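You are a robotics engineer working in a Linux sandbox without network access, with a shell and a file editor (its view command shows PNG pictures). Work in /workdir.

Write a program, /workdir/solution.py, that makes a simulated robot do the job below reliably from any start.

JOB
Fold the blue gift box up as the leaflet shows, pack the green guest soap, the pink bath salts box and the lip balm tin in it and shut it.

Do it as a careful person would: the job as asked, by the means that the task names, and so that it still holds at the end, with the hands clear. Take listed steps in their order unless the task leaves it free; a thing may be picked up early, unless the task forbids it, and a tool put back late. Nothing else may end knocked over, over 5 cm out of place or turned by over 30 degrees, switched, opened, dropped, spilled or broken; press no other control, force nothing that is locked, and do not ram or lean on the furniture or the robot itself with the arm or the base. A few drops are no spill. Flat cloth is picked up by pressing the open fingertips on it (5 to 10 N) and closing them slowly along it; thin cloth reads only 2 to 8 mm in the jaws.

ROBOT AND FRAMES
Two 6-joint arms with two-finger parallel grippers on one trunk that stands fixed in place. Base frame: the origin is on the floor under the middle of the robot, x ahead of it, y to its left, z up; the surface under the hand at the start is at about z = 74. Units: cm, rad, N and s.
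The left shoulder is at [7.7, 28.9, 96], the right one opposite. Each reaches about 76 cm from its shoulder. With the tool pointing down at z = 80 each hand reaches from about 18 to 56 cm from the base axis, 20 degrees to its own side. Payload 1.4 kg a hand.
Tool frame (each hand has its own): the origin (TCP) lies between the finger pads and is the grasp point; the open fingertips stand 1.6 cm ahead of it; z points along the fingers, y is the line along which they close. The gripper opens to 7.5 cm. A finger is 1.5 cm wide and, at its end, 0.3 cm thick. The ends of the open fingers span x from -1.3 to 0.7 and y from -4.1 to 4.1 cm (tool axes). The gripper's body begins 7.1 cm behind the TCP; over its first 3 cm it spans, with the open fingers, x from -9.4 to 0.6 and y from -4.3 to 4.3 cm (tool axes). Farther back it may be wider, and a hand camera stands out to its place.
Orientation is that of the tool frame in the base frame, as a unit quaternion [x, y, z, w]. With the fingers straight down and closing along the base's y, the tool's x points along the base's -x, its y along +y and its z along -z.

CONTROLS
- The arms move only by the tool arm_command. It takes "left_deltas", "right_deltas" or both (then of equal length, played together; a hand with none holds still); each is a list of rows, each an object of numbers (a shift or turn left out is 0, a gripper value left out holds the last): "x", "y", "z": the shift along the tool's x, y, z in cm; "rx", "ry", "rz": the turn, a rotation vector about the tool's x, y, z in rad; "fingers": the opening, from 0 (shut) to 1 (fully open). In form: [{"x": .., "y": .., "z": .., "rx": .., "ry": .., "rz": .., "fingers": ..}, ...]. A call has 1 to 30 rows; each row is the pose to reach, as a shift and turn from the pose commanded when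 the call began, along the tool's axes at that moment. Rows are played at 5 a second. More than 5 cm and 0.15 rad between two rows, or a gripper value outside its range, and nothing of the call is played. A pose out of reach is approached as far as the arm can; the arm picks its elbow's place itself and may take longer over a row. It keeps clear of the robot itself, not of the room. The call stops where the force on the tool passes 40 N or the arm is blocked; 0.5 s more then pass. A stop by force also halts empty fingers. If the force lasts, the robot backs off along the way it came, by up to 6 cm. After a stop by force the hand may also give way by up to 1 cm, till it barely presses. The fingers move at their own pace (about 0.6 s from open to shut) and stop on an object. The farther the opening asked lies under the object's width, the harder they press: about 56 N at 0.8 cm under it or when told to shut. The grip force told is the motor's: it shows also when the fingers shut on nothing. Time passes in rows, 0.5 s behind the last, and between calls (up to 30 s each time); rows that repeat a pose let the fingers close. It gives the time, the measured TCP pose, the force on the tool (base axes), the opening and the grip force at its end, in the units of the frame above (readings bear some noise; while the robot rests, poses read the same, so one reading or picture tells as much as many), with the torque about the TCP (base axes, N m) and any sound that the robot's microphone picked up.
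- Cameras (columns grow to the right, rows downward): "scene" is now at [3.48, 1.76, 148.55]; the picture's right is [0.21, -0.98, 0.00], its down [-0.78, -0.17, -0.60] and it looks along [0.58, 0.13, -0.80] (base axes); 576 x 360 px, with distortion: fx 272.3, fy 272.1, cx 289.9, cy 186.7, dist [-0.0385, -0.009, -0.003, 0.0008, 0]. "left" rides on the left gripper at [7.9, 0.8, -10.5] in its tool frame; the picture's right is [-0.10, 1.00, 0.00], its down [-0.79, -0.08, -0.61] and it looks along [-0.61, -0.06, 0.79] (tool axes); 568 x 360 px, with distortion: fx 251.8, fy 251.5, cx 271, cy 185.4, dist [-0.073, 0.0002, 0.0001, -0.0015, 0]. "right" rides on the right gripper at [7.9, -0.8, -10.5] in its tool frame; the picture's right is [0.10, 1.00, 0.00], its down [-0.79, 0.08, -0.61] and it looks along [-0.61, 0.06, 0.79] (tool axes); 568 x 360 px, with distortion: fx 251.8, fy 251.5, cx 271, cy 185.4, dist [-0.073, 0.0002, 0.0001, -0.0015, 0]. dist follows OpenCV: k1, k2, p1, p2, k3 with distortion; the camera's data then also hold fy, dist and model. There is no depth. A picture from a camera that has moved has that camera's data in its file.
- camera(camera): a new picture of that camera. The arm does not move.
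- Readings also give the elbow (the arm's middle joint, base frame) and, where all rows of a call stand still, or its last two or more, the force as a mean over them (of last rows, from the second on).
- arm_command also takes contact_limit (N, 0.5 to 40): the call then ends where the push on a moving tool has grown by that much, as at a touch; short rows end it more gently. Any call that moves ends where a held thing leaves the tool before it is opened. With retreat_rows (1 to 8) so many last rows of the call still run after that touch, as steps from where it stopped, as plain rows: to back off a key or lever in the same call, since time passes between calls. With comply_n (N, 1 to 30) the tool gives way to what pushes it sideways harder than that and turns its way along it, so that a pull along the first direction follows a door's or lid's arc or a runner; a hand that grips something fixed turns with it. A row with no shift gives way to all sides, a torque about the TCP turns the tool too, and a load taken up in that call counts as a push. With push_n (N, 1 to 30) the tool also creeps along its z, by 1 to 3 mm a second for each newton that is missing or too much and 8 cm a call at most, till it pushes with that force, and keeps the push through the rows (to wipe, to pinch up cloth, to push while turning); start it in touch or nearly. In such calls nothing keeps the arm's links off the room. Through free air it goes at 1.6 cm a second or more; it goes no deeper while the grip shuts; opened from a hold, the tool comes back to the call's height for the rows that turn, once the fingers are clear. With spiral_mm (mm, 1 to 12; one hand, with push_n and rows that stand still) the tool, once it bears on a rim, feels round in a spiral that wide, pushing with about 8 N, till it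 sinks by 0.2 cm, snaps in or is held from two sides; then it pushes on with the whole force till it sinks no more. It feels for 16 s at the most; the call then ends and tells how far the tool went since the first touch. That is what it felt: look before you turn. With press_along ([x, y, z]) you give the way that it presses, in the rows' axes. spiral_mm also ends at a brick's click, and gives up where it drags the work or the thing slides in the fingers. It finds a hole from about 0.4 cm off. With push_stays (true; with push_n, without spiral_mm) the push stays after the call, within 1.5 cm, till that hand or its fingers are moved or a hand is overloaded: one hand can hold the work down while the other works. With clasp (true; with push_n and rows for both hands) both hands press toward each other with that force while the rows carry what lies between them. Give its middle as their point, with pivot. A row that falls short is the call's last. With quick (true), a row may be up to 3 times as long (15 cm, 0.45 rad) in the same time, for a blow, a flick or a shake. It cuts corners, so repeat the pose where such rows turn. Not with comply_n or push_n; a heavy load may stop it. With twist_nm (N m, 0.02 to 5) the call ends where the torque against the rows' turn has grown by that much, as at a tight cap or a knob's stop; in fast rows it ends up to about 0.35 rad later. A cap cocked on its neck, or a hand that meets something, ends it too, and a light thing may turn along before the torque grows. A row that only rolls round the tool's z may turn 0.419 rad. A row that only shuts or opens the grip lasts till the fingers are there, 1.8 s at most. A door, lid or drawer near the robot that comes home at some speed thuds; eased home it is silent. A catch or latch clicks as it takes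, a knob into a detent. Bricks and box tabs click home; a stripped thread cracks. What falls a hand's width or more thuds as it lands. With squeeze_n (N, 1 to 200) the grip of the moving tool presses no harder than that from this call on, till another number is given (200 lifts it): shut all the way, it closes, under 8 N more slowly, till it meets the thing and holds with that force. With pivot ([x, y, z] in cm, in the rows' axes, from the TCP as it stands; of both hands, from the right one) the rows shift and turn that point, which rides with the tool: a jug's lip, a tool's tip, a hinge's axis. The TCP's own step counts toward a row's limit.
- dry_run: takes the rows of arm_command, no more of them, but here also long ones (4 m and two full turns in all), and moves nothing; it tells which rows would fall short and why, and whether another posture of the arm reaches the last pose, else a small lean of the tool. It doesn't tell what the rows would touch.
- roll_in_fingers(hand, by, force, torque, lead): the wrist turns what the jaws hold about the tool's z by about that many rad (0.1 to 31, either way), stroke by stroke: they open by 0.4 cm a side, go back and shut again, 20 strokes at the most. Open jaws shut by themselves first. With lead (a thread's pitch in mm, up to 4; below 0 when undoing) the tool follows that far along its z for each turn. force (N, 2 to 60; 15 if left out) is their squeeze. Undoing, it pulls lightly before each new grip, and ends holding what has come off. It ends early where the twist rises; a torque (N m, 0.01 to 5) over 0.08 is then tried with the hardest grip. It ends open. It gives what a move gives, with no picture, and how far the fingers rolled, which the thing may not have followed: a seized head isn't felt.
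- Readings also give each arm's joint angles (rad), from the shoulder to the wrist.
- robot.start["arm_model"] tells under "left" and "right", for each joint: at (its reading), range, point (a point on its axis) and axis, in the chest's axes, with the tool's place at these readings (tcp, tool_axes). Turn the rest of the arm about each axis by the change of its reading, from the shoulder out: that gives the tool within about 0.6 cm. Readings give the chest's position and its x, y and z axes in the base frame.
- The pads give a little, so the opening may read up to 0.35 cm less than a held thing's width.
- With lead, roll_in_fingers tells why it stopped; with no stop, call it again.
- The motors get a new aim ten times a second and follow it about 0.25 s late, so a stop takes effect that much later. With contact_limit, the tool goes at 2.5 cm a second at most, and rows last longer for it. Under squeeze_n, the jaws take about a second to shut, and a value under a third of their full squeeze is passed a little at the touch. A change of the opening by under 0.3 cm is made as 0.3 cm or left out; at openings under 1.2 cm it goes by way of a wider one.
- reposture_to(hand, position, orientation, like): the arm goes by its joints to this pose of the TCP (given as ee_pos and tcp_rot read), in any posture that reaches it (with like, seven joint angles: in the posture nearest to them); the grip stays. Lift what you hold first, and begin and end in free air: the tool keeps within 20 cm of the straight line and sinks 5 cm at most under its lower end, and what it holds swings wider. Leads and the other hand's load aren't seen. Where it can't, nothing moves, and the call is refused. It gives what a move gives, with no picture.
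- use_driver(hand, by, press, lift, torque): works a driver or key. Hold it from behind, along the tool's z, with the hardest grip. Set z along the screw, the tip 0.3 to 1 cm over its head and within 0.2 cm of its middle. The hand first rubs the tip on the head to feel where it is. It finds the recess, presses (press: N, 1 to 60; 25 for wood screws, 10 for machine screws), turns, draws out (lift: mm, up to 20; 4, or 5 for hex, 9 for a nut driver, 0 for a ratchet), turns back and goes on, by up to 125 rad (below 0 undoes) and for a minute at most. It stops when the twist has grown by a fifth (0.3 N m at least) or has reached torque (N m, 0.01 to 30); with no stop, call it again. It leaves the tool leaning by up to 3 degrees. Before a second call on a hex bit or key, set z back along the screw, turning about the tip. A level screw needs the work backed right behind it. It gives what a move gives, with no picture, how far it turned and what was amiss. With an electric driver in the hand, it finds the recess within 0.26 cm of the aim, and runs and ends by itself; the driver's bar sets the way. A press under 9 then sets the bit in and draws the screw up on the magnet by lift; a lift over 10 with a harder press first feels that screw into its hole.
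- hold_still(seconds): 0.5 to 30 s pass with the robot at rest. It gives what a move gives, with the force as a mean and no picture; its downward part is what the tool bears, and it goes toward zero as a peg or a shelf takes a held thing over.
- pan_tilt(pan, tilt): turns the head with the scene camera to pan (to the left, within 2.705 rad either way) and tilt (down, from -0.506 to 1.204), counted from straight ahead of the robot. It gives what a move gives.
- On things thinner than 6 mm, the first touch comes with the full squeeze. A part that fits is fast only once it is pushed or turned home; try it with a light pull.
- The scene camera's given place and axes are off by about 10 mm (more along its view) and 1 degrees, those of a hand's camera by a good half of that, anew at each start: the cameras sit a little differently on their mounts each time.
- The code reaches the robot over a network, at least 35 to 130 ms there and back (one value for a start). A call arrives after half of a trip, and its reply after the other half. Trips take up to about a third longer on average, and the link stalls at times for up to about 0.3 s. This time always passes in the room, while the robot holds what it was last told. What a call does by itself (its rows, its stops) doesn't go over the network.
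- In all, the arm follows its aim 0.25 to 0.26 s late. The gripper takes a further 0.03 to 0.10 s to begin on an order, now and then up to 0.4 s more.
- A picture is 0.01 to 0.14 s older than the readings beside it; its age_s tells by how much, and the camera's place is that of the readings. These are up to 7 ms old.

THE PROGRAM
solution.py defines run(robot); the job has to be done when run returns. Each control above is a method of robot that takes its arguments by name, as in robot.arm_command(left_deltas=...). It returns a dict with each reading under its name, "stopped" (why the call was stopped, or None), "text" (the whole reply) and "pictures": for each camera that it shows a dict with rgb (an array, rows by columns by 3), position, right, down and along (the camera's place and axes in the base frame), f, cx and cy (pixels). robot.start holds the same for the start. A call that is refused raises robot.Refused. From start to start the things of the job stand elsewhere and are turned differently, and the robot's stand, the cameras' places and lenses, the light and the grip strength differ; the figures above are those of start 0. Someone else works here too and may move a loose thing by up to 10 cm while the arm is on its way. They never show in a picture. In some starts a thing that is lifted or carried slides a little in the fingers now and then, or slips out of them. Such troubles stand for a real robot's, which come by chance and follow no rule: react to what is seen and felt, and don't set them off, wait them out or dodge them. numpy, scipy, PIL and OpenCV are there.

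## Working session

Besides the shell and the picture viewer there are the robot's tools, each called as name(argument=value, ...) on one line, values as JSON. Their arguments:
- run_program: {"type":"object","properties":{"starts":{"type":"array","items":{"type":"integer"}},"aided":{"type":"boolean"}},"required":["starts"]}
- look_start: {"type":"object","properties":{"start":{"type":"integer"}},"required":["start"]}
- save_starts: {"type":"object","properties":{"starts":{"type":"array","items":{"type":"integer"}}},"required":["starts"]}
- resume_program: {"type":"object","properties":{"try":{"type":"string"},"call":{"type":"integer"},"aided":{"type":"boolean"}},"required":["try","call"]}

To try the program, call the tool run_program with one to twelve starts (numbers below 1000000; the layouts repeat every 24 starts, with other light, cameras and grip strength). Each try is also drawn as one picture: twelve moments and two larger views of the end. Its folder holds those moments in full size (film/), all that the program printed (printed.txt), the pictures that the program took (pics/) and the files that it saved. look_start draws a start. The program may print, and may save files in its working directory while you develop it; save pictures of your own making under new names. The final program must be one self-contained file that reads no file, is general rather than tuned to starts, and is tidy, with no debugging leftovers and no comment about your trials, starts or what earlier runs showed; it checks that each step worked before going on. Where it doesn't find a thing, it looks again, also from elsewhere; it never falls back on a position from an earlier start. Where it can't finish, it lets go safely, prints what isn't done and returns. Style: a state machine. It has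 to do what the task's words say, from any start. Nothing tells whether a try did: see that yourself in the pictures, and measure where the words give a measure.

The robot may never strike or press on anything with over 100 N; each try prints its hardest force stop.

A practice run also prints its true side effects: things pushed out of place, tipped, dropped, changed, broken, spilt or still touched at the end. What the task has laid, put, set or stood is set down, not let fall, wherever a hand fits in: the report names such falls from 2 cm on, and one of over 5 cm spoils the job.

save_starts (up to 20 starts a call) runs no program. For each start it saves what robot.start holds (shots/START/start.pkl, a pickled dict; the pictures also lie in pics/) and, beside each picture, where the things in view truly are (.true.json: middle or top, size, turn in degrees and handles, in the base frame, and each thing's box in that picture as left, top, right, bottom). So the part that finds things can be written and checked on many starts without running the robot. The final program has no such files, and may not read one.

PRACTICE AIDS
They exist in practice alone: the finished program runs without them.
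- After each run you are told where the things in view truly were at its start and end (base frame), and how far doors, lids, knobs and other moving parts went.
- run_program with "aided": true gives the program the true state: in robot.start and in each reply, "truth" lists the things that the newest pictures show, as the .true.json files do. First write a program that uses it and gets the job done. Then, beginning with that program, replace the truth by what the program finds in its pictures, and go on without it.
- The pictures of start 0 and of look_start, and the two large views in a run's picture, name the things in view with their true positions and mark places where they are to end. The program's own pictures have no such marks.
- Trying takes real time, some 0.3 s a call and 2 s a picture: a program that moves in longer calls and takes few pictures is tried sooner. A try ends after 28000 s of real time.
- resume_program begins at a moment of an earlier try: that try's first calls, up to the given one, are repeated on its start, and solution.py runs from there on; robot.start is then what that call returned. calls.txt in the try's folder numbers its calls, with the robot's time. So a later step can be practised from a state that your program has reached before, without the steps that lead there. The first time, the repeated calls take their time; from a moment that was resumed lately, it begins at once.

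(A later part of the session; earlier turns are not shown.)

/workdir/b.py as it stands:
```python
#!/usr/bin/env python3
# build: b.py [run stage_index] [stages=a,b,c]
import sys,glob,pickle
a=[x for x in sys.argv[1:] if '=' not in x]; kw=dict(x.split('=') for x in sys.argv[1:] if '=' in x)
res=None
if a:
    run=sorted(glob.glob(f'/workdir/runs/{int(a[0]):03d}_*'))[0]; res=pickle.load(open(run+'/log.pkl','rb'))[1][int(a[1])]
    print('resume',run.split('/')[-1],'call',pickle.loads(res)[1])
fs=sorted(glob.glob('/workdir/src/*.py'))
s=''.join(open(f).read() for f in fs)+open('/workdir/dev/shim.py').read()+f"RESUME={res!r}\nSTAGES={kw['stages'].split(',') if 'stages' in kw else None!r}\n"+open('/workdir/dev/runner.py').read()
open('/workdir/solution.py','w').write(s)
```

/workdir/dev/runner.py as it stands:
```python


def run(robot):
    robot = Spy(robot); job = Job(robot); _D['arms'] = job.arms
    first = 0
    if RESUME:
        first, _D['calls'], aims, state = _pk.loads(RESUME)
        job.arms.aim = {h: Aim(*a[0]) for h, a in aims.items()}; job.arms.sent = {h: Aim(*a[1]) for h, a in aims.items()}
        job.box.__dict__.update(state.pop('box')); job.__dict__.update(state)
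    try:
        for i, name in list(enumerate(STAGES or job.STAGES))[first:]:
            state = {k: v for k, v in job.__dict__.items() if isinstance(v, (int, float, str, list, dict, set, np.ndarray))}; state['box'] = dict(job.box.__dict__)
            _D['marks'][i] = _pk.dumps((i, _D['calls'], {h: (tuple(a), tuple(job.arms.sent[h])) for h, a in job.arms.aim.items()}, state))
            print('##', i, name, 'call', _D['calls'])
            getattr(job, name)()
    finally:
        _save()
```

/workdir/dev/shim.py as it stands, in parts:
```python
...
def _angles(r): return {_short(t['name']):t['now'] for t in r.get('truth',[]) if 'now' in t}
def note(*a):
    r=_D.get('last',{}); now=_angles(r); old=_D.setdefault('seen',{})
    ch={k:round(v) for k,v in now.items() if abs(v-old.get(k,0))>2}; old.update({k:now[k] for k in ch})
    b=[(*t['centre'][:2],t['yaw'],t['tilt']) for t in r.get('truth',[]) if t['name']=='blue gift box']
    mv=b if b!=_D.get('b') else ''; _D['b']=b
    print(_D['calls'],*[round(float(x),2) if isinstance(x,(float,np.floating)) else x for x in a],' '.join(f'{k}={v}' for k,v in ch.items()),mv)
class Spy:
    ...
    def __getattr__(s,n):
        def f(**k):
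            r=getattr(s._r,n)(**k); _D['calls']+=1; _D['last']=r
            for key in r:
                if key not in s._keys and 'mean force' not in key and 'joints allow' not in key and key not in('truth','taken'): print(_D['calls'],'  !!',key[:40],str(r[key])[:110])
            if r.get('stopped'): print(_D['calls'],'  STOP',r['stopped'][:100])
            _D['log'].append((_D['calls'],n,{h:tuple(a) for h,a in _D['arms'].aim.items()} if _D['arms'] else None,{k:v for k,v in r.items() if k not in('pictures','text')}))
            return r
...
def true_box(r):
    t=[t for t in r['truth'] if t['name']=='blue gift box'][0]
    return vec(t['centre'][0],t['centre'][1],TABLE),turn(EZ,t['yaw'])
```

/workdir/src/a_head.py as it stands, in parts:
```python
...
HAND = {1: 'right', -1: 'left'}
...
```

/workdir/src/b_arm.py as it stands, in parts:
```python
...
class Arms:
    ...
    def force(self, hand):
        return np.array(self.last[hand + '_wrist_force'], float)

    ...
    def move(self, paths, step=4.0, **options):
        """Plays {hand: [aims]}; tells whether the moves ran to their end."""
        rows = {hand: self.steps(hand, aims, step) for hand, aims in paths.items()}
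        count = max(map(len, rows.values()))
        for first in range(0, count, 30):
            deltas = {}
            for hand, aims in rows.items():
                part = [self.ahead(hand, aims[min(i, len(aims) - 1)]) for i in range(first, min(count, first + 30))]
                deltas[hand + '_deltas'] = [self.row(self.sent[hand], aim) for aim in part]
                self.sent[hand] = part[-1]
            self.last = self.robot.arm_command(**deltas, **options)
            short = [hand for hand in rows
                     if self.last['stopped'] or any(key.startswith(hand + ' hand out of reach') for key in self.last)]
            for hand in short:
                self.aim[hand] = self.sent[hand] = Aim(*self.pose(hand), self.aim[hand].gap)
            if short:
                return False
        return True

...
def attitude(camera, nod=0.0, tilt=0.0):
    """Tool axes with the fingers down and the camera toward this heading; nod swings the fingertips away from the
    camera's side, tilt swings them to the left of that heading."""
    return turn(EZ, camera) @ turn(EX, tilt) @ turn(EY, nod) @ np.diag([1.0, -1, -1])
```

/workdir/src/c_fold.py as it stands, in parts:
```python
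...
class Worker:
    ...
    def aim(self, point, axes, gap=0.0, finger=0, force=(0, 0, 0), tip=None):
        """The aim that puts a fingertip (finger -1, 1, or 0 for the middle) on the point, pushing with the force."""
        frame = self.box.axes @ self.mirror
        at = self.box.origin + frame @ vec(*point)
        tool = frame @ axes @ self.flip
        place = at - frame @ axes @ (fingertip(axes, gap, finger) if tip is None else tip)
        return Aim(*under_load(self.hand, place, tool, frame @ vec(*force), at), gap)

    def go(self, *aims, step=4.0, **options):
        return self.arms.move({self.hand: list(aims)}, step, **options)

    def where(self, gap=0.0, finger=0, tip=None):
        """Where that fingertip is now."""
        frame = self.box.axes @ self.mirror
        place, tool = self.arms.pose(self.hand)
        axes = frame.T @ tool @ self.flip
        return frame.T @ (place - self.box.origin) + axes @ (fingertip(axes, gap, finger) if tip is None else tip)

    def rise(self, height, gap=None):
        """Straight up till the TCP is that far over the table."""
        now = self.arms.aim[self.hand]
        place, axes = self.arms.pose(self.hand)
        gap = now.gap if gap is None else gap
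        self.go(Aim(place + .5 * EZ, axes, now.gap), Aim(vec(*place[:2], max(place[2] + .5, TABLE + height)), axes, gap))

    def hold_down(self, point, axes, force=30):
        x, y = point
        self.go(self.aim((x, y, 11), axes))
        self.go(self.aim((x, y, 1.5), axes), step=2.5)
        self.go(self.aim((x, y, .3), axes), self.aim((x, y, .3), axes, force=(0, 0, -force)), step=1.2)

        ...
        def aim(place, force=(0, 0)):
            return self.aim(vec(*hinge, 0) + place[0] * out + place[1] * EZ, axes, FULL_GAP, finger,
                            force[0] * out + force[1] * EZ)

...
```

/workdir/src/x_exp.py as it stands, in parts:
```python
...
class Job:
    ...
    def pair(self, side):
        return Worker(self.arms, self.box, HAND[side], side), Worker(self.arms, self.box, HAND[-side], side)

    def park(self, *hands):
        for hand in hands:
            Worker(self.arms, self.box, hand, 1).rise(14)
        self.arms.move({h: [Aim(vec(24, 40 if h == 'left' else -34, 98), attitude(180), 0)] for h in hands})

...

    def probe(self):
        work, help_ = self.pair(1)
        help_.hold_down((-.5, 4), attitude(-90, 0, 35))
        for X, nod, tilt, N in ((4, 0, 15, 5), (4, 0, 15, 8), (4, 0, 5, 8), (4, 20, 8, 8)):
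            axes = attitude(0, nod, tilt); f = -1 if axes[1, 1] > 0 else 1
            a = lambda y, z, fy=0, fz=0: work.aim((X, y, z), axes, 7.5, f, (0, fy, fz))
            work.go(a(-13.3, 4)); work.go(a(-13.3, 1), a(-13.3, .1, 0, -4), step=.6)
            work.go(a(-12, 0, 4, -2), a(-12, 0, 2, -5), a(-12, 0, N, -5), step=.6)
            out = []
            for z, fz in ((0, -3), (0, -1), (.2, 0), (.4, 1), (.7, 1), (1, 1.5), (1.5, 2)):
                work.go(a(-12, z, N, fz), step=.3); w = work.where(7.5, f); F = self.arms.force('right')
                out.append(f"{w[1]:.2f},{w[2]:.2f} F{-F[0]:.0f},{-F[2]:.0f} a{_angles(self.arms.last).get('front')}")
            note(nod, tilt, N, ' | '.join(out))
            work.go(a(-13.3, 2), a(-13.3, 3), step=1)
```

resume_program(try="018_start9", call=5, aided=true)

```text
start 9: the program ran to its end; ended at 84 s after 47 calls; force stops 0; side effects: gift box is still touched; picture: runs/020_start9/film.png
truly, at the start (base frame, cm): blue gift box middle [39.8, 12.2, 74.1], turned -88.0 degrees; green guest soap middle [39.4, -25.8, 75.4], turned 126.0 degrees; blue gift box inside top [40.2, 12.2, 74.3], turned -88.0 degrees; pink bath salts box middle [45.7, -21.2, 75.4], turned 126.0 degrees; lip balm tin middle [51.9, -16.6, 75.3], turned 126.0 degrees; blue gift box front wall middle [30.8, 11.8, 74.1], turned to 0.0 degrees (shut 90.0, open 0.0); blue gift box right inner wall middle [40.6, -7.7, 74.1], turned to 0.0 degrees (shut 90.0, open 0.0); wooden gift tray middle [45.7, -21.2, 74.5], turned 126.0 degrees; blue gift box right front ear middle [31.4, -0.3, 74.1], turned to -0.0 degrees (shut 90.0, open 0.0); blue gift box left front ear middle [30.4, 23.9, 74.1], turned to -0.0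 degrees (shut 90.0, open 0.0); blue gift box right wall top middle [40.5, -4.3, 74.1], turned to 0.0 degrees (shut 90.0, open 0.0); blue gift box right outer wall middle [40.3, -0.8, 74.1], turned to -0.0 degrees (shut 90.0, open 0.0); blue gift box left outer wall middle [39.2, 25.2, 74.1], turned to -0.0 degrees (shut 90.0, open 0.0); blue gift box back wall middle [48.8, 12.6, 74.1], turned to -0.0 degrees (shut 90.0, open 0.0); blue gift box left wall top middle [39.1, 28.7, 74.1], turned to 0.0 degrees (shut 90.0, open 0.0); blue gift box right back ear middle [49.2, 0.5, 74.1], turned to 0.0 degrees (shut 90.0, open 0.0)
truly, at the end (base frame, cm): blue gift box middle [39.9, 12.2, 74.1], turned -87.0 degrees; green guest soap middle [39.4, -25.8, 75.4], turned 126.0 degrees; blue gift box inside top [40.3, 12.2, 74.3], turned -87.0 degrees; pink bath salts box middle [45.7, -21.2, 75.4], turned 126.0 degrees; lip balm tin middle [51.9, -16.6, 75.3], turned 126.0 degrees; blue gift box back wall middle [48.9, 12.6, 74.1], turned to 0.0 degrees (shut 90.0, open 0.0); blue gift box front wall middle [30.8, 11.8, 74.1], turned to -0.0 degrees (shut 90.0, open 0.0); blue gift box right front ear middle [31.5, -0.3, 74.2], turned to 0.0 degrees (shut 90.0, open 0.0); blue gift box left back ear middle [48.2, 24.7, 74.2], turned to 0.0 degrees (shut 90.0, open 0.0); blue gift box left outer wall middle [39.3, 25.2, 74.2], turned to 0.0 degrees (shut 90.0, open 0.0); blue gift box lid middle [57.8, 13.0, 74.2], turned to -0.0 degrees (shut 90.0, open 0.0); blue gift box right back ear middle [49.3, 0.5, 74.2], turned to 0.0 degrees (shut 90.0, open 0.0); blue gift box right outer wall middle [40.4, -0.8, 74.2], turned to 0.0 degrees (shut 90.0, open 0.0); blue gift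 box left wall top middle [39.1, 28.7, 74.2], turned to -0.0 degrees (shut 90.0, open 0.0); blue gift box left front ear middle [30.4, 23.9, 74.1], turned to 0.0 degrees (shut 90.0, open 0.0); blue gift box right wall top middle [40.6, -4.3, 74.2], turned to -0.0 degrees (shut 90.0, open 0.0)
truly, parts that move: blue gift box front wall turns from 90 (shut) to 0 (open) degrees: 0 at the start, 0 to 11.9 on the way, -0 at the end; blue gift box right inner wall turns from 90 (shut) to 0 (open) degrees: 0 at the start, 0 to 0 on the way, 0 at the end; blue gift box right front ear turns from 90 (shut) to 0 (open) degrees: -0 at the start, -0 to -0 on the way, 0 at the end; blue gift box left front ear turns from 90 (shut) to 0 (open) degrees: -0 at the start, -0 to -0 on the way, 0 at the end; blue gift box right wall top turns from 90 (shut) to 0 (open) degrees: 0 at the start, 0 to 0 on the way, -0 at the end; blue gift box right outer wall turns from 90 (shut) to 0 (open) degrees: -0 at the start, -0 to -0 on the way, 0 at the end; blue gift box left outer wall turns from 90 (shut) to 0 (open) degrees: -0 at the start, -0 to -0 on the way, 0 at the end; blue gift box back wall turns from 90 (shut) to 0 (open) degrees: -0 at the start, -0 to -0 on the way, 0 at the end
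## 1 probe call 5
18 0 15 5 -11.58,0.25 F5,-2 a0.0 | -11.55,0.26 F5,0 a0.1 | -11.58,0.29 F5,1 a0.4 | -11.50,0.55 F3,2 a2.1 | -11.51,0.74 F4,1 a3.4 | -11.48,0.99 F4,3 a5.8 | -8.94,2.73 F0,-0 a0.5  [(39.8, 12.2, -88.0, 0)]
29 0 15 8 -11.42,0.24 F8,-3 a0.2 | -11.39,0.29 F8,-0 a0.2 | -11.41,0.32 F7,1 a0.5 | -11.38,0.55 F6,2 a2.5 | -11.37,0.84 F6,3 a4.6 | -11.33,1.07 F7,2 a6.8 | -6.83,3.74 F1,-0 a-0.0  
40 0 5 8 -11.44,0.27 F8,-2 a0.0 | -11.42,0.28 F10,-1 a0.2 | -11.39,0.32 F8,1 a0.1 | -11.39,0.62 F8,1 a2.8 | -11.38,0.70 F7,1 a3.3 | -11.37,0.94 F6,1 a5.7 | -11.32,1.37 F8,3 a9.8 front=10 [(39.8, 12.2, -87.0, 0)]
51 20 8 8 -11.39,0.08 F7,-1 a0.0 | -11.32,0.13 F4,1 a0.0 | -11.31,0.28 F5,1 a1.3 | -11.35,0.37 F7,1 a2.4 | -11.33,0.63 F5,2 a4.4 | -11.28,0.98 F6,2 a7.7 | -11.20,1.43 F7,3 a11.9 front=12 [(39.9, 12.2, -87.0, 0)]
```

```bash
cd /workdir; python3 - <<'E'
p='src/x_exp.py'; s=open(p).read()
s=s[:s.index("    def probe")]+'''    def probe(self):
        work, help_ = self.pair(1)
        help_.hold_down((0, 4), attitude(-90, 0, 35))
        X = 4
        for gap, tilt, nod, N in ((7.5,8,0,6),(7.5,8,15,6),(7.5,8,15,3.5),(7.5,4,15,6),(7.5,12,15,6),(7.5,8,-12,6),(7.5,12,0,6),(0,-5,0,6),(0,0,15,6),(0,-10,15,6),(0,-3,15,3.5),(0,5,15,6)):
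            axes = attitude(0, nod, tilt); f = -1 if axes[1, 1] > 0 else 1
            a = lambda y, z, fy=0, fz=0: work.aim((X, y - (.3 if gap == 0 else 0), z), axes, gap, f, (0, fy, fz))
            work.go(a(-13.3, 3), step=2); work.go(a(-13.3, 1), a(-13.3, .1, 0, -4), a(-12, 0, 4, -2), a(-12, 0, 2, -5), a(-12, 0, N, -5), step=.6)
            w0 = work.where(gap, f); out = []
            for zs in (((0, -1), (.4, 1), (.8, 1.5)), ((1.2, 1.7), (1.6, 2))):
                work.go(*[a(-12, z, N, fz) for z, fz in zs], step=.5); w = work.where(gap, f) - w0; an = _angles(self.arms.last).get('front')
                out.append(f"{w[1]:.2f},{w[2]:.2f} a{an} slip {w[2]-6.25*np.sin(np.radians(an)):.2f}")
            work.go(a(-12, 1.6), a(-13.3, 2), a(-13.3, 3), step=1)
            print(gap, tilt, nod, N, w0[1:], ' | '.join(out), 'rest', _angles(self.arms.last).get('front'))
'''
open(p,'w').write(s)
E
./b.py 18 1 stages=look,probe
```

```text
resume 018_start9 call 5
```

resume_program(try="018_start9", call=5, aided=true)

```text
start 9: the program ran to its end; ended at 159 s after 63 calls; force stops 0; side effects: gift box is still touched; picture: runs/021_start9/film.png
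truly, at the start (base frame, cm): blue gift box middle [39.8, 12.2, 74.1], turned -88.0 degrees; green guest soap middle [39.4, -25.8, 75.4], turned 126.0 degrees; blue gift box inside top [40.2, 12.2, 74.3], turned -88.0 degrees; pink bath salts box middle [45.7, -21.2, 75.4], turned 126.0 degrees; lip balm tin middle [51.9, -16.6, 75.3], turned 126.0 degrees; blue gift box front wall middle [30.8, 11.8, 74.1], turned to 0.0 degrees (shut 90.0, open 0.0); blue gift box right inner wall middle [40.6, -7.7, 74.1], turned to 0.0 degrees (shut 90.0, open 0.0); wooden gift tray middle [45.7, -21.2, 74.5], turned 126.0 degrees; blue gift box right front ear middle [31.4, -0.3, 74.1], turned to -0.0 degrees (shut 90.0, open 0.0); blue gift box left front ear middle [30.4, 23.9, 74.1], turned to -0.0 degrees (shut 90.0, open 0.0); blue gift box right wall top middle [40.5, -4.3, 74.1], turned to 0.0 degrees (shut 90.0, open 0.0); blue gift box right outer wall middle [40.3, -0.8, 74.1], turned to -0.0 degrees (shut 90.0, open 0.0); blue gift box left outer wall middle [39.2, 25.2, 74.1], turned to -0.0 degrees (shut 90.0, open 0.0); blue gift box back wall middle [48.8, 12.6, 74.1], turned to -0.0 degrees (shut 90.0, open 0.0); blue gift box left wall top middle [39.1, 28.7, 74.1], turned to 0.0 degrees (shut 90.0, open 0.0); blue gift box right back ear middle [49.2, 0.5, 74.1], turned to 0.0 degrees (shut 90.0, open 0.0)
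truly, at the end (base frame, cm): blue gift box middle [39.8, 12.2, 74.1], turned -87.0 degrees; green guest soap middle [39.4, -25.8, 75.4], turned 126.0 degrees; blue gift box inside top [40.2, 12.2, 74.3], turned -87.0 degrees; pink bath salts box middle [45.7, -21.2, 75.4], turned 126.0 degrees; lip balm tin middle [51.9, -16.6, 75.3], turned 126.0 degrees; blue gift box back wall middle [48.9, 12.6, 74.1], turned to 0.0 degrees (shut 90.0, open 0.0); blue gift box front wall middle [30.8, 11.8, 74.1], turned to -0.0 degrees (shut 90.0, open 0.0); blue gift box right front ear middle [31.5, -0.3, 74.2], turned to 0.0 degrees (shut 90.0, open 0.0); blue gift box left back ear middle [48.2, 24.7, 74.2], turned to 0.0 degrees (shut 90.0, open 0.0); blue gift box left outer wall middle [39.3, 25.2, 74.2], turned to 0.0 degrees (shut 90.0, open 0.0); blue gift box right back ear middle [49.3, 0.5, 74.2], turned to 0.0 degrees (shut 90.0, open 0.0); blue gift box lid middle [57.8, 13.0, 74.2], turned to -0.0 degrees (shut 90.0, open 0.0); blue gift box right outer wall middle [40.4, -0.8, 74.2], turned to 0.0 degrees (shut 90.0, open 0.0); blue gift box left wall top middle [39.1, 28.7, 74.2], turned to -0.0 degrees (shut 90.0, open 0.0); blue gift box left front ear middle [30.4, 23.9, 74.2], turned to 0.0 degrees (shut 90.0, open 0.0); blue gift box left lid wing middle [57.3, 24.0, 74.2], turned to -0.0 degrees (shut 90.0, open 0.0)
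truly, parts that move: blue gift box front wall turns from 90 (shut) to 0 (open) degrees: 0 at the start, 0 to 6.1 on the way, -0 at the end; blue gift box right inner wall turns from 90 (shut) to 0 (open) degrees: 0 at the start, 0 to 0 on the way, 0 at the end; blue gift box right front ear turns from 90 (shut) to 0 (open) degrees: -0 at the start, -0 to -0 on the way, 0 at the end; blue gift box left front ear turns from 90 (shut) to 0 (open) degrees: -0 at the start, -0 to -0 on the way, 0 at the end; blue gift box right wall top turns from 90 (shut) to 0 (open) degrees: 0 at the start, 0 to 0 on the way, -0 at the end; blue gift box right outer wall turns from 90 (shut) to 0 (open) degrees: -0 at the start, -0 to -0 on the way, 0 at the end; blue gift box left outer wall turns from 90 (shut) to 0 (open) degrees: -0 at the start, -0 to -0 on the way, 0 at the end; blue gift box back wall turns from 90 (shut) to 0 (open) degrees: -0 at the start, -0 to -0 on the way, 0 at the end
## 1 probe call 5
7.5 8 0 6 [-11.55   0.21] 0.06,0.66 a4.5 slip 0.17 | 3.12,2.44 a0.1 slip 2.43 rest 0.1
7.5 8 15 6 [-11.5   0.1] 0.06,0.67 a5.4 slip 0.08 | 2.85,2.61 a-0.0 slip 2.61 rest -0.0
7.5 8 15 3.5 [-11.59   0.04] 0.05,0.74 a5.5 slip 0.15 | 1.75,2.85 a0.5 slip 2.80 rest 0.5
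7.5 4 15 6 [-11.46   0.09] 3.76,2.09 a0.2 slip 2.07 | 3.91,2.89 a0.2 slip 2.86 rest 0.2
7.5 12 15 6 [-11.5    0.04] 0.10,0.71 a5.5 slip 0.11 | 3.78,3.37 a0.1 slip 3.35 rest 0.1
7.5 8 -12 6 [-11.48   0.46] 0.01,0.54 a4.6 slip 0.04 | 2.78,2.14 a0.2 slip 2.12 rest 0.2
7.5 12 0 6 [-11.51   0.19] 0.13,0.74 a5.4 slip 0.16 | 3.18,2.93 a0.2 slip 2.91 rest 0.2
0 -5 0 6 [-11.78   0.13] 0.10,0.77 a6.1 slip 0.11 | 0.99,1.40 a-0.0 slip 1.40 rest -0.0
0 0 15 6 [-11.7    0.02] 3.42,2.24 a-0.0 slip 2.24 | 3.84,3.44 a-0.0 slip 3.44 rest -0.0
0 -10 15 6 [-12.19   0.14] 4.03,1.68 a-0.0 slip 1.68 | 4.31,2.49 a-0.0 slip 2.49 rest -0.0
0 -3 15 3.5 [-11.8    0.01] 1.88,1.73 a-0.0 slip 1.73 | 1.96,2.75 a-0.0 slip 2.75 rest -0.0
0 5 15 6 [-11.67  -0.01] 3.56,2.45 a-0.0 slip 2.45 | 3.77,3.50 a-0.0 slip 3.50 rest -0.0
```

```bash
cd /workdir; python3 - <<'E'
p='src/x_exp.py'; s=open(p).read()
s=s[:s.index("    def probe")]+'''    def probe(self):
        work, help_ = self.pair(1)
        hx = attitude(-90, 0, 35)
        help_.hold_down((0, 4), hx)
        X = 3.5
        for gap, tilt, nod, N in ((7.5,10,15,10),(7.5,10,15,14),(7.5,20,0,10),(7.5,30,0,10),(7.5,25,15,14),(7.5,35,15,8)):
            axes = attitude(0, nod, tilt); f = -1 if axes[1, 1] > 0 else 1
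            a = lambda y, z, fy=0, fz=0: work.aim((X, y - (.3 if gap == 0 else 0), z), axes, gap, f, (0, fy, fz))
            work.go(a(-13.3, 3), step=2); work.go(a(-13.3, 1), a(-13.3, .1, 0, -4), a(-12, 0, 4, -2), a(-12, 0, 2, -6), step=.6)
            self.arms.move({'right': [a(-12, 0, N, -6)], 'left': [help_.aim((0, 4, .3), hx, force=(0, -N / 2, -30))]}, step=.6)
            w0 = work.where(gap, f); out = []
            for zs in (((0, -1), (.4, 1), (.8, 1.5)), ((1.2, 2), (1.6, 2.5)), ((2, 3),)):
                work.go(*[a(-12, z, N, fz) for z, fz in zs], step=.5); w = work.where(gap, f) - w0; an = _angles(self.arms.last).get('front'); F = self.arms.force('right')
                out.append(f"{w[1]:.2f},{w[2]:.2f} a{an} slip {w[2]-6.25*np.sin(np.radians(an)):.2f} F{-F[0]:.1f},{-F[2]:.1f}")
                if an < 2: break
            self.arms.move({'right': [a(-12, 2), a(-13.3, 2.5), a(-13.3, 3)], 'left': [help_.aim((0, 4, .3), hx, force=(0, 0, -30))]}, step=1)
            note(gap, tilt, nod, N, w0[1:], ' | '.join(out), 'rest', _angles(self.arms.last).get('front'))
        self.park('right')
        for F in (20, 8):
            help_.go(help_.aim((0, 4, .3), hx, force=(0, 0, -F)), step=1)
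            for fx in (2, 4, 6, 8, 10, 12):
                help_.go(help_.aim((0, 4, .3), hx, force=(-fx * F / 20, 0, -F)), step=.5); note(F, fx * F / 20, help_.where(), self.arms.force('left'))
            help_.rise(3); self.box.origin, self.box.axes = true_box(self.arms.last); help_.go(help_.aim((0, 4, .3), hx), step=1)
'''
open(p,'w').write(s)
E
./b.py 18 1 stages=look,probe
```

```text
resume 018_start9 call 5
```

resume_program(try="018_start9", call=5, aided=true)

```text
start 9: the program ran to its end; ended at 124 s after 55 calls; force stops 0; side effects: none; picture: runs/022_start9/film.png
truly, at the start (base frame, cm): blue gift box middle [39.8, 12.2, 74.1], turned -88.0 degrees; green guest soap middle [39.4, -25.8, 75.4], turned 126.0 degrees; blue gift box inside top [40.2, 12.2, 74.3], turned -88.0 degrees; pink bath salts box middle [45.7, -21.2, 75.4], turned 126.0 degrees; lip balm tin middle [51.9, -16.6, 75.3], turned 126.0 degrees; blue gift box front wall middle [30.8, 11.8, 74.1], turned to 0.0 degrees (shut 90.0, open 0.0); blue gift box right inner wall middle [40.6, -7.7, 74.1], turned to 0.0 degrees (shut 90.0, open 0.0); wooden gift tray middle [45.7, -21.2, 74.5], turned 126.0 degrees; blue gift box right front ear middle [31.4, -0.3, 74.1], turned to -0.0 degrees (shut 90.0, open 0.0); blue gift box left front ear middle [30.4, 23.9, 74.1], turned to -0.0 degrees (shut 90.0, open 0.0); blue gift box right wall top middle [40.5, -4.3, 74.1], turned to 0.0 degrees (shut 90.0, open 0.0); blue gift box right outer wall middle [40.3, -0.8, 74.1], turned to -0.0 degrees (shut 90.0, open 0.0); blue gift box left outer wall middle [39.2, 25.2, 74.1], turned to -0.0 degrees (shut 90.0, open 0.0); blue gift box back wall middle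 [48.8, 12.6, 74.1], turned to -0.0 degrees (shut 90.0, open 0.0); blue gift box left wall top middle [39.1, 28.7, 74.1], turned to 0.0 degrees (shut 90.0, open 0.0); blue gift box right back ear middle [49.2, 0.5, 74.1], turned to 0.0 degrees (shut 90.0, open 0.0)
truly, at the end (base frame, cm): blue gift box middle [44.1, 12.1, 74.1], turned -92.0 degrees; green guest soap middle [39.4, -25.9, 75.4], turned 126.0 degrees; blue gift box inside top [44.5, 12.0, 74.3], turned -92.0 degrees; pink bath salts box middle [45.7, -21.3, 75.4], turned 126.0 degrees; lip balm tin middle [52.0, -16.7, 75.3], turned 126.0 degrees; blue gift box back wall middle [53.2, 11.8, 74.1], turned to 0.0 degrees (shut 90.0, open 0.0); blue gift box lid middle [62.1, 11.5, 74.2], turned to 0.0 degrees (shut 90.0, open 0.0); blue gift box left back ear middle [53.4, 23.9, 74.2], turned to 0.0 degrees (shut 90.0, open 0.0); blue gift box right back ear middle [52.7, -0.3, 74.2], turned to 0.0 degrees (shut 90.0, open 0.0); blue gift box left lid wing middle [62.5, 22.5, 74.2], turned to 0.1 degrees (shut 90.0, open 0.0); blue gift box right lid wing middle [61.8, 0.5, 74.2], turned to 0.1 degrees (shut 90.0, open 0.0); blue gift box tuck flap middle [70.6, 11.3, 74.2], turned to 0.0 degrees (shut 90.0, open 0.0); blue gift box left outer wall middle [44.5, 25.0, 74.2], turned to 0.0 degrees (shut 90.0, open 0.0); blue gift box right outer wall middle [43.7, -0.9, 74.2], turned to 0.1 degrees (shut 90.0, open 0.0); blue gift box left wall top middle [44.6, 28.5, 74.2], turned to 0.0 degrees (shut 90.0, open 0.0); blue gift box front wall middle [35.1, 12.3, 74.2], turned to 0.1 degrees (shut 90.0, open 0.0)
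truly, parts that move: blue gift box front wall turns from 90 (shut) to 0 (open) degrees: 0 at the start, 0 to 6.4 on the way, 0.1 at the end; blue gift box right inner wall turns from 90 (shut) to 0 (open) degrees: 0 at the start, 0 to 0 on the way, 0 at the end; blue gift box right front ear turns from 90 (shut) to 0 (open) degrees: -0 at the start, -0 to -0 on the way, 0 at the end; blue gift box left front ear turns from 90 (shut) to 0 (open) degrees: -0 at the start, -0 to -0 on the way, 0 at the end; blue gift box right wall top turns from 90 (shut) to 0 (open) degrees: 0 at the start, 0 to 0.2 on the way, 0.2 at the end; blue gift box right outer wall turns from 90 (shut) to 0 (open) degrees: -0 at the start, -0 to 0.1 on the way, 0.1 at the end; blue gift box left outer wall turns from 90 (shut) to 0 (open) degrees: -0 at the start, -0 to -0 on the way, 0 at the end; blue gift box back wall turns from 90 (shut) to 0 (open) degrees: -0 at the start, -0 to -0 on the way, 0 at the end
## 1 probe call 5
14 7.5 10 15 10 [-11.3    0.09] 0.04,0.81 a6.4 slip 0.11 F8.4,1.5 | 6.37,4.53 a0.0 slip 4.53 F-1.2,-0.6 rest 0.0  [(39.8, 12.2, -88.0, 0)]
19   !! stops so far 1
19   !! stopped in row 4 (right hand) the arm was blocked (hand on something outside); the commanded pose is now the measured one
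19   STOP stopped in row 4 (right hand): the arm was blocked (hand on something outside); the commanded pose i
20   !! stops so far 1
20 7.5 10 15 14 [-11.16   0.1 ] 0.07,0.78 a6.1 slip 0.12 F13.3,2.0 | -1.23,1.70 a0.0 slip 1.70 F0.6,-0.8 rest 0.1  [(41.6, 12.4, -87.0, 0)]
21   !! stops so far 1
22   !! stops so far 1
23   !! stops so far 1
24   !! stops so far 1
25   !! stops so far 1
25 7.5 20 0 10 [-5.73  0.67] 1.36,3.34 a0.0 slip 3.34 F-1.7,1.1 rest 0.0  [(44.7, 12.9, -90.0, 0)]
26   !! stops so far 1
27   !! stops so far 1
28   !! stops so far 1
29   !! stops so far 1
30   !! stops so far 1
30 7.5 30 0 10 [-6.18  0.91] 1.17,3.07 a0.1 slip 3.06 F0.1,0.2 rest 0.1  [(44.5, 12.6, -90.0, 0)]
31   !! stops so far 1
32   !! stops so far 1
33   !! stops so far 1
34   !! stops so far 1
35   !! stops so far 1
35 7.5 25 15 14 [-3.66  2.22] 1.75,4.08 a0.1 slip 4.06 F-0.9,0.4 rest 0.1  [(44.5, 12.4, -92.0, 0)]
36   !! stops so far 1
37   !! stops so far 1
38   !! stops so far 1
39   !! stops so far 1
40   !! stops so far 1
40 7.5 35 15 8 [-7.67  0.51] 1.56,3.57 a0.1 slip 3.56 F-0.5,0.9 rest 0.1  [(44.1, 12.1, -92.0, 0)]
41   !! stops so far 1
42   !! stops so far 1
43   !! stops so far 1
44   !! stops so far 1
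44 20 2.0 [-0.55  9.85  4.03] [ 0.5 -0.7 -0.3]  
45   !! stops so far 1
45 20 4.0 [-1.23  9.83  3.61] [-0.4 -0.4  0.7]  
46   !! stops so far 1
46 20 6.0 [-1.89  9.56  2.98] [ 0.4 -0.2  0.6]  
47   !! stops so far 1
47 20 8.0 [-2.63  9.39  2.49] [-0.7  0.1  0.7]  
48   !! stops so far 1
48 20 10.0 [-3.32  8.98  1.83] [ 1.5 -0.4 -0.1]  
49   !! stops so far 1
49 20 12.0 [-4.05  8.82  1.3 ] [-2.4  0.1  1.6]  
50   !! stops so far 1
51   !! stops so far 1
52   !! stops so far 1
53   !! stops so far 1
53 8 0.8 [ 0.16 10.84  9.31] [-1.6 -0.4 -0.7]  
54   !! stops so far 1
54 8 1.6 [-0.12 10.67  8.97] [-0.3 -0.4 -0.4]  
55   !! stops so far 1
55 8 2.4 [-0.43 10.76  8.76] [ 0.1  0.1 -1.2]  
56   !! stops so far 1
56 8 3.2 [-0.85 10.68  8.62] [-0.4 -0.3  0.1]  
57   !! stops so far 1
57 8 4.0 [-1.28 10.8   8.43] [ 0.1 -0.3 -0.1]  
58   !! stops so far 1
58 8 4.8 [-1.58 10.72  8.19] [-3.  -0.8 -0.5]  
59   !! stops so far 1
60   !! stops so far 1
```

```bash
cd /workdir; python3 - <<'E'
p='src/b_arm.py'; s=open(p).read()
s=s.replace('''            short = [hand for hand in rows
''','''            short = [hand for hand in HAND.values()
''')
open(p,'w').write(s)
p='dev/shim.py'; s=open(p).read()
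s=s.replace("key not in('truth','taken')","key not in('truth','taken','stops so far') and not key.startswith('stopped in')")
s=s.replace("r['stopped'][:100]","r['stopped'][:200]")
open(p,'w').write(s)
p='src/x_exp.py'; s=open(p).read()
s=s[:s.index("    def probe")]+'''    def probe(self):
        work, help_ = self.pair(1)
        hx = attitude(-90, 0, 35)
        help_.hold_down((0, 4.5), hx)
        for X, gap, tilt, nod, N in ((4,7.5,8,20,7),(8,7.5,8,20,6),(4,7.5,25,0,7)):
            axes = attitude(0, nod, tilt); f = -1 if axes[1, 1] > 0 else 1
            a = lambda y, z, fy=0, fz=0: work.aim((X, y - (.3 if gap == 0 else 0), z), axes, gap, f, (0, fy, fz))
            work.go(a(-13.3, 3), step=2); work.go(a(-13.3, 1), a(-13.3, .1, 0, -4), a(-12, 0, 4, -2), a(-12, 0, 2, -6), a(-12, 0, N, -5), step=.6)
            work.go(a(-12, 0, N, -1), step=.3)
            w0 = work.where(gap, f); out = []; print(X, tilt, nod, w0)
            for z in np.arange(.3, 2.5, .2):
                work.go(a(-12 + z * z / 12.5, z, N, 1 + z * .3), step=.3); w = work.where(gap, f) - w0; an = _angles(self.arms.last).get('front'); F = self.arms.force('right')
                print(f"  {z:.1f} {w} a{an} slip {w[2]-6.25*np.sin(np.radians(an)):.2f} F{F}", [t['tilt'] for t in self.arms.last['truth'] if t['name']=='blue gift box'], _angles(self.arms.last).get('Rfe'))
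                if abs(z - 1.1) < .01: self.robot.camera(camera='right')
                if w[1] > 1.5: break
            work.go(a(-12, 2), a(-13.3, 2.5), a(-13.3, 3), step=1)
            if an > 15: break
'''
open(p,'w').write(s)
E
./b.py 18 1 stages=look,probe
```

```text
resume 018_start9 call 5
```

resume_program(try="018_start9", call=5, aided=true)

```text
start 9: the program ran to its end; ended at 62 s after 31 calls; force stops 0; side effects: gift box is still touched; picture: runs/023_start9/film.png
truly, at the start (base frame, cm): blue gift box middle [39.8, 12.2, 74.1], turned -88.0 degrees; green guest soap middle [39.4, -25.8, 75.4], turned 126.0 degrees; blue gift box inside top [40.2, 12.2, 74.3], turned -88.0 degrees; pink bath salts box middle [45.7, -21.2, 75.4], turned 126.0 degrees; lip balm tin middle [51.9, -16.6, 75.3], turned 126.0 degrees; blue gift box front wall middle [30.8, 11.8, 74.1], turned to 0.0 degrees (shut 90.0, open 0.0); blue gift box right inner wall middle [40.6, -7.7, 74.1], turned to 0.0 degrees (shut 90.0, open 0.0); wooden gift tray middle [45.7, -21.2, 74.5], turned 126.0 degrees; blue gift box right front ear middle [31.4, -0.3, 74.1], turned to -0.0 degrees (shut 90.0, open 0.0); blue gift box left front ear middle [30.4, 23.9, 74.1], turned to -0.0 degrees (shut 90.0, open 0.0); blue gift box right wall top middle [40.5, -4.3, 74.1], turned to 0.0 degrees (shut 90.0, open 0.0); blue gift box right outer wall middle [40.3, -0.8, 74.1], turned to -0.0 degrees (shut 90.0, open 0.0); blue gift box left outer wall middle [39.2, 25.2, 74.1], turned to -0.0 degrees (shut 90.0, open 0.0); blue gift box back wall middle [48.8, 12.6, 74.1], turned to -0.0 degrees (shut 90.0, open 0.0); blue gift box left wall top middle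 [39.1, 28.7, 74.1], turned to 0.0 degrees (shut 90.0, open 0.0); blue gift box right back ear middle [49.2, 0.5, 74.1], turned to 0.0 degrees (shut 90.0, open 0.0)
truly, at the end (base frame, cm): blue gift box middle [39.8, 12.2, 74.1], turned -87.0 degrees; green guest soap middle [39.4, -25.8, 75.4], turned 126.0 degrees; blue gift box inside top [40.2, 12.2, 74.3], turned -87.0 degrees; pink bath salts box middle [45.7, -21.2, 75.4], turned 126.0 degrees; lip balm tin middle [51.9, -16.6, 75.3], turned 126.0 degrees; blue gift box back wall middle [48.9, 12.6, 74.1], turned to 0.0 degrees (shut 90.0, open 0.0); blue gift box front wall middle [30.8, 11.8, 74.2], turned to 0.6 degrees (shut 90.0, open 0.0); blue gift box right front ear middle [31.5, -0.3, 74.2], turned to 0.0 degrees (shut 90.0, open 0.0); blue gift box left back ear middle [48.2, 24.7, 74.2], turned to 0.0 degrees (shut 90.0, open 0.0); blue gift box left outer wall middle [39.2, 25.2, 74.2], turned to 0.0 degrees (shut 90.0, open 0.0); blue gift box right back ear middle [49.3, 0.5, 74.2], turned to 0.0 degrees (shut 90.0, open 0.0); blue gift box lid middle [57.8, 13.0, 74.2], turned to -0.0 degrees (shut 90.0, open 0.0); blue gift box right outer wall middle [40.4, -0.8, 74.2], turned to 0.0 degrees (shut 90.0, open 0.0); blue gift box left wall top middle [39.1, 28.7, 74.2], turned to -0.0 degrees (shut 90.0, open 0.0); blue gift box left front ear middle [30.4, 23.9, 74.2], turned to 0.0 degrees (shut 90.0, open 0.0); blue gift box left lid wing middle [57.3, 24.0, 74.2], turned to -0.0 degrees (shut 90.0, open 0.0)
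truly, parts that move: blue gift box front wall turns from 90 (shut) to 0 (open) degrees: 0 at the start, 0 to 8.6 on the way, 0.6 at the end; blue gift box right inner wall turns from 90 (shut) to 0 (open) degrees: 0 at the start, 0 to 0 on the way, -0 at the end; blue gift box right front ear turns from 90 (shut) to 0 (open) degrees: -0 at the start, -0 to -0 on the way, 0 at the end; blue gift box left front ear turns from 90 (shut) to 0 (open) degrees: -0 at the start, -0 to -0 on the way, 0 at the end; blue gift box right wall top turns from 90 (shut) to 0 (open) degrees: 0 at the start, 0 to 0 on the way, -0 at the end; blue gift box right outer wall turns from 90 (shut) to 0 (open) degrees: -0 at the start, -0 to -0 on the way, 0 at the end; blue gift box left outer wall turns from 90 (shut) to 0 (open) degrees: -0 at the start, -0 to -0 on the way, 0 at the end; blue gift box back wall turns from 90 (shut) to 0 (open) degrees: -0 at the start, -0 to -0 on the way, 0 at the end
## 1 probe call 5
4 8 20 [  4.14 -11.45   0.13]
  0.3 [-0.03  0.04  0.17] a1.3 slip 0.02 F[-6.8 -0.7 -1.2] [0] 0.0
  0.5 [-0.01  0.02  0.35] a3.4 slip -0.02 F[-5.9  0.4 -1.2] [0] 0.0
  0.7 [-0.01  0.06  0.49] a4.6 slip -0.01 F[-6.2 -0.2 -0.7] [0] 0.0
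  0.9 [0.02 0.08 0.67] a6.2 slip -0.01 F[-6.4 -0.4 -0.8] [0] 0.0
  1.1 [-0.01  0.1   0.83] a7.8 slip -0.02 F[-6.6 -0.4 -2.2] [0] 0.0
  1.3 [0.02 0.11 0.93] a8.6 slip -0.01 F[-5.  -0.2 -3. ] [0] 0.0
  1.5 [-0.99  3.87  2.49] a-0.0 slip 2.49 F[ 0.5  0.  -0.6] [0] 0.0
8 8 20 [  8.24 -11.5    0.06]
  0.3 [-0.01  0.01  0.17] a1.7 slip -0.02 F[-4.5 -2.  -1.4] [0] 0.0
  0.5 [-0.    0.02  0.34] a3.3 slip -0.02 F[-5.1 -1.6 -1.5] [0] 0.0
  0.7 [-0.01  0.02  0.54] a4.9 slip 0.01 F[-4.3 -1.2 -1.5] [0] 0.0
  0.9 [-0.    0.07  0.76] a6.8 slip 0.02 F[-4.3 -0.4 -1.5] [0] 0.0
  1.1 [0.   0.09 0.9 ] a8.0 slip 0.03 F[-5.6  0.3 -1.9] [0] 0.0
  1.3 [-1.07  2.95  2.03] a-0.0 slip 2.03 F[ 0.4  0.7 -1.1] [0] 0.0
4 25 0 [  4.   -11.38   0.3 ]
  0.3 [0.09 1.59 0.65] a0.6 slip 0.58 F[-0.1  0.  -0.9] [0] 0.0
```

```bash
cd /workdir; ls; ls runs | tail -5; wc -l src/*.py dev/*.py b.py m.py
```

```text
b.py
dev
m.py
mont.py
p.sh
pics
runs
shots
solution.py
src
start0
tab.py
019_start9
020_start9
021_start9
022_start9
023_start9
   39 src/a_head.py
  142 src/b_arm.py
  107 src/c_fold.py
   71 src/x_exp.py
   13 dev/cam.py
   40 dev/fake.py
   25 dev/fitk.py
   75 dev/geo.py
   26 dev/kin.py
   31 dev/lib0.py
  113 dev/lib1.py
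   17 dev/runner.py
   30 dev/shim.py
   28 dev/tr.py
   11 b.py
   24 m.py
  792 total
```

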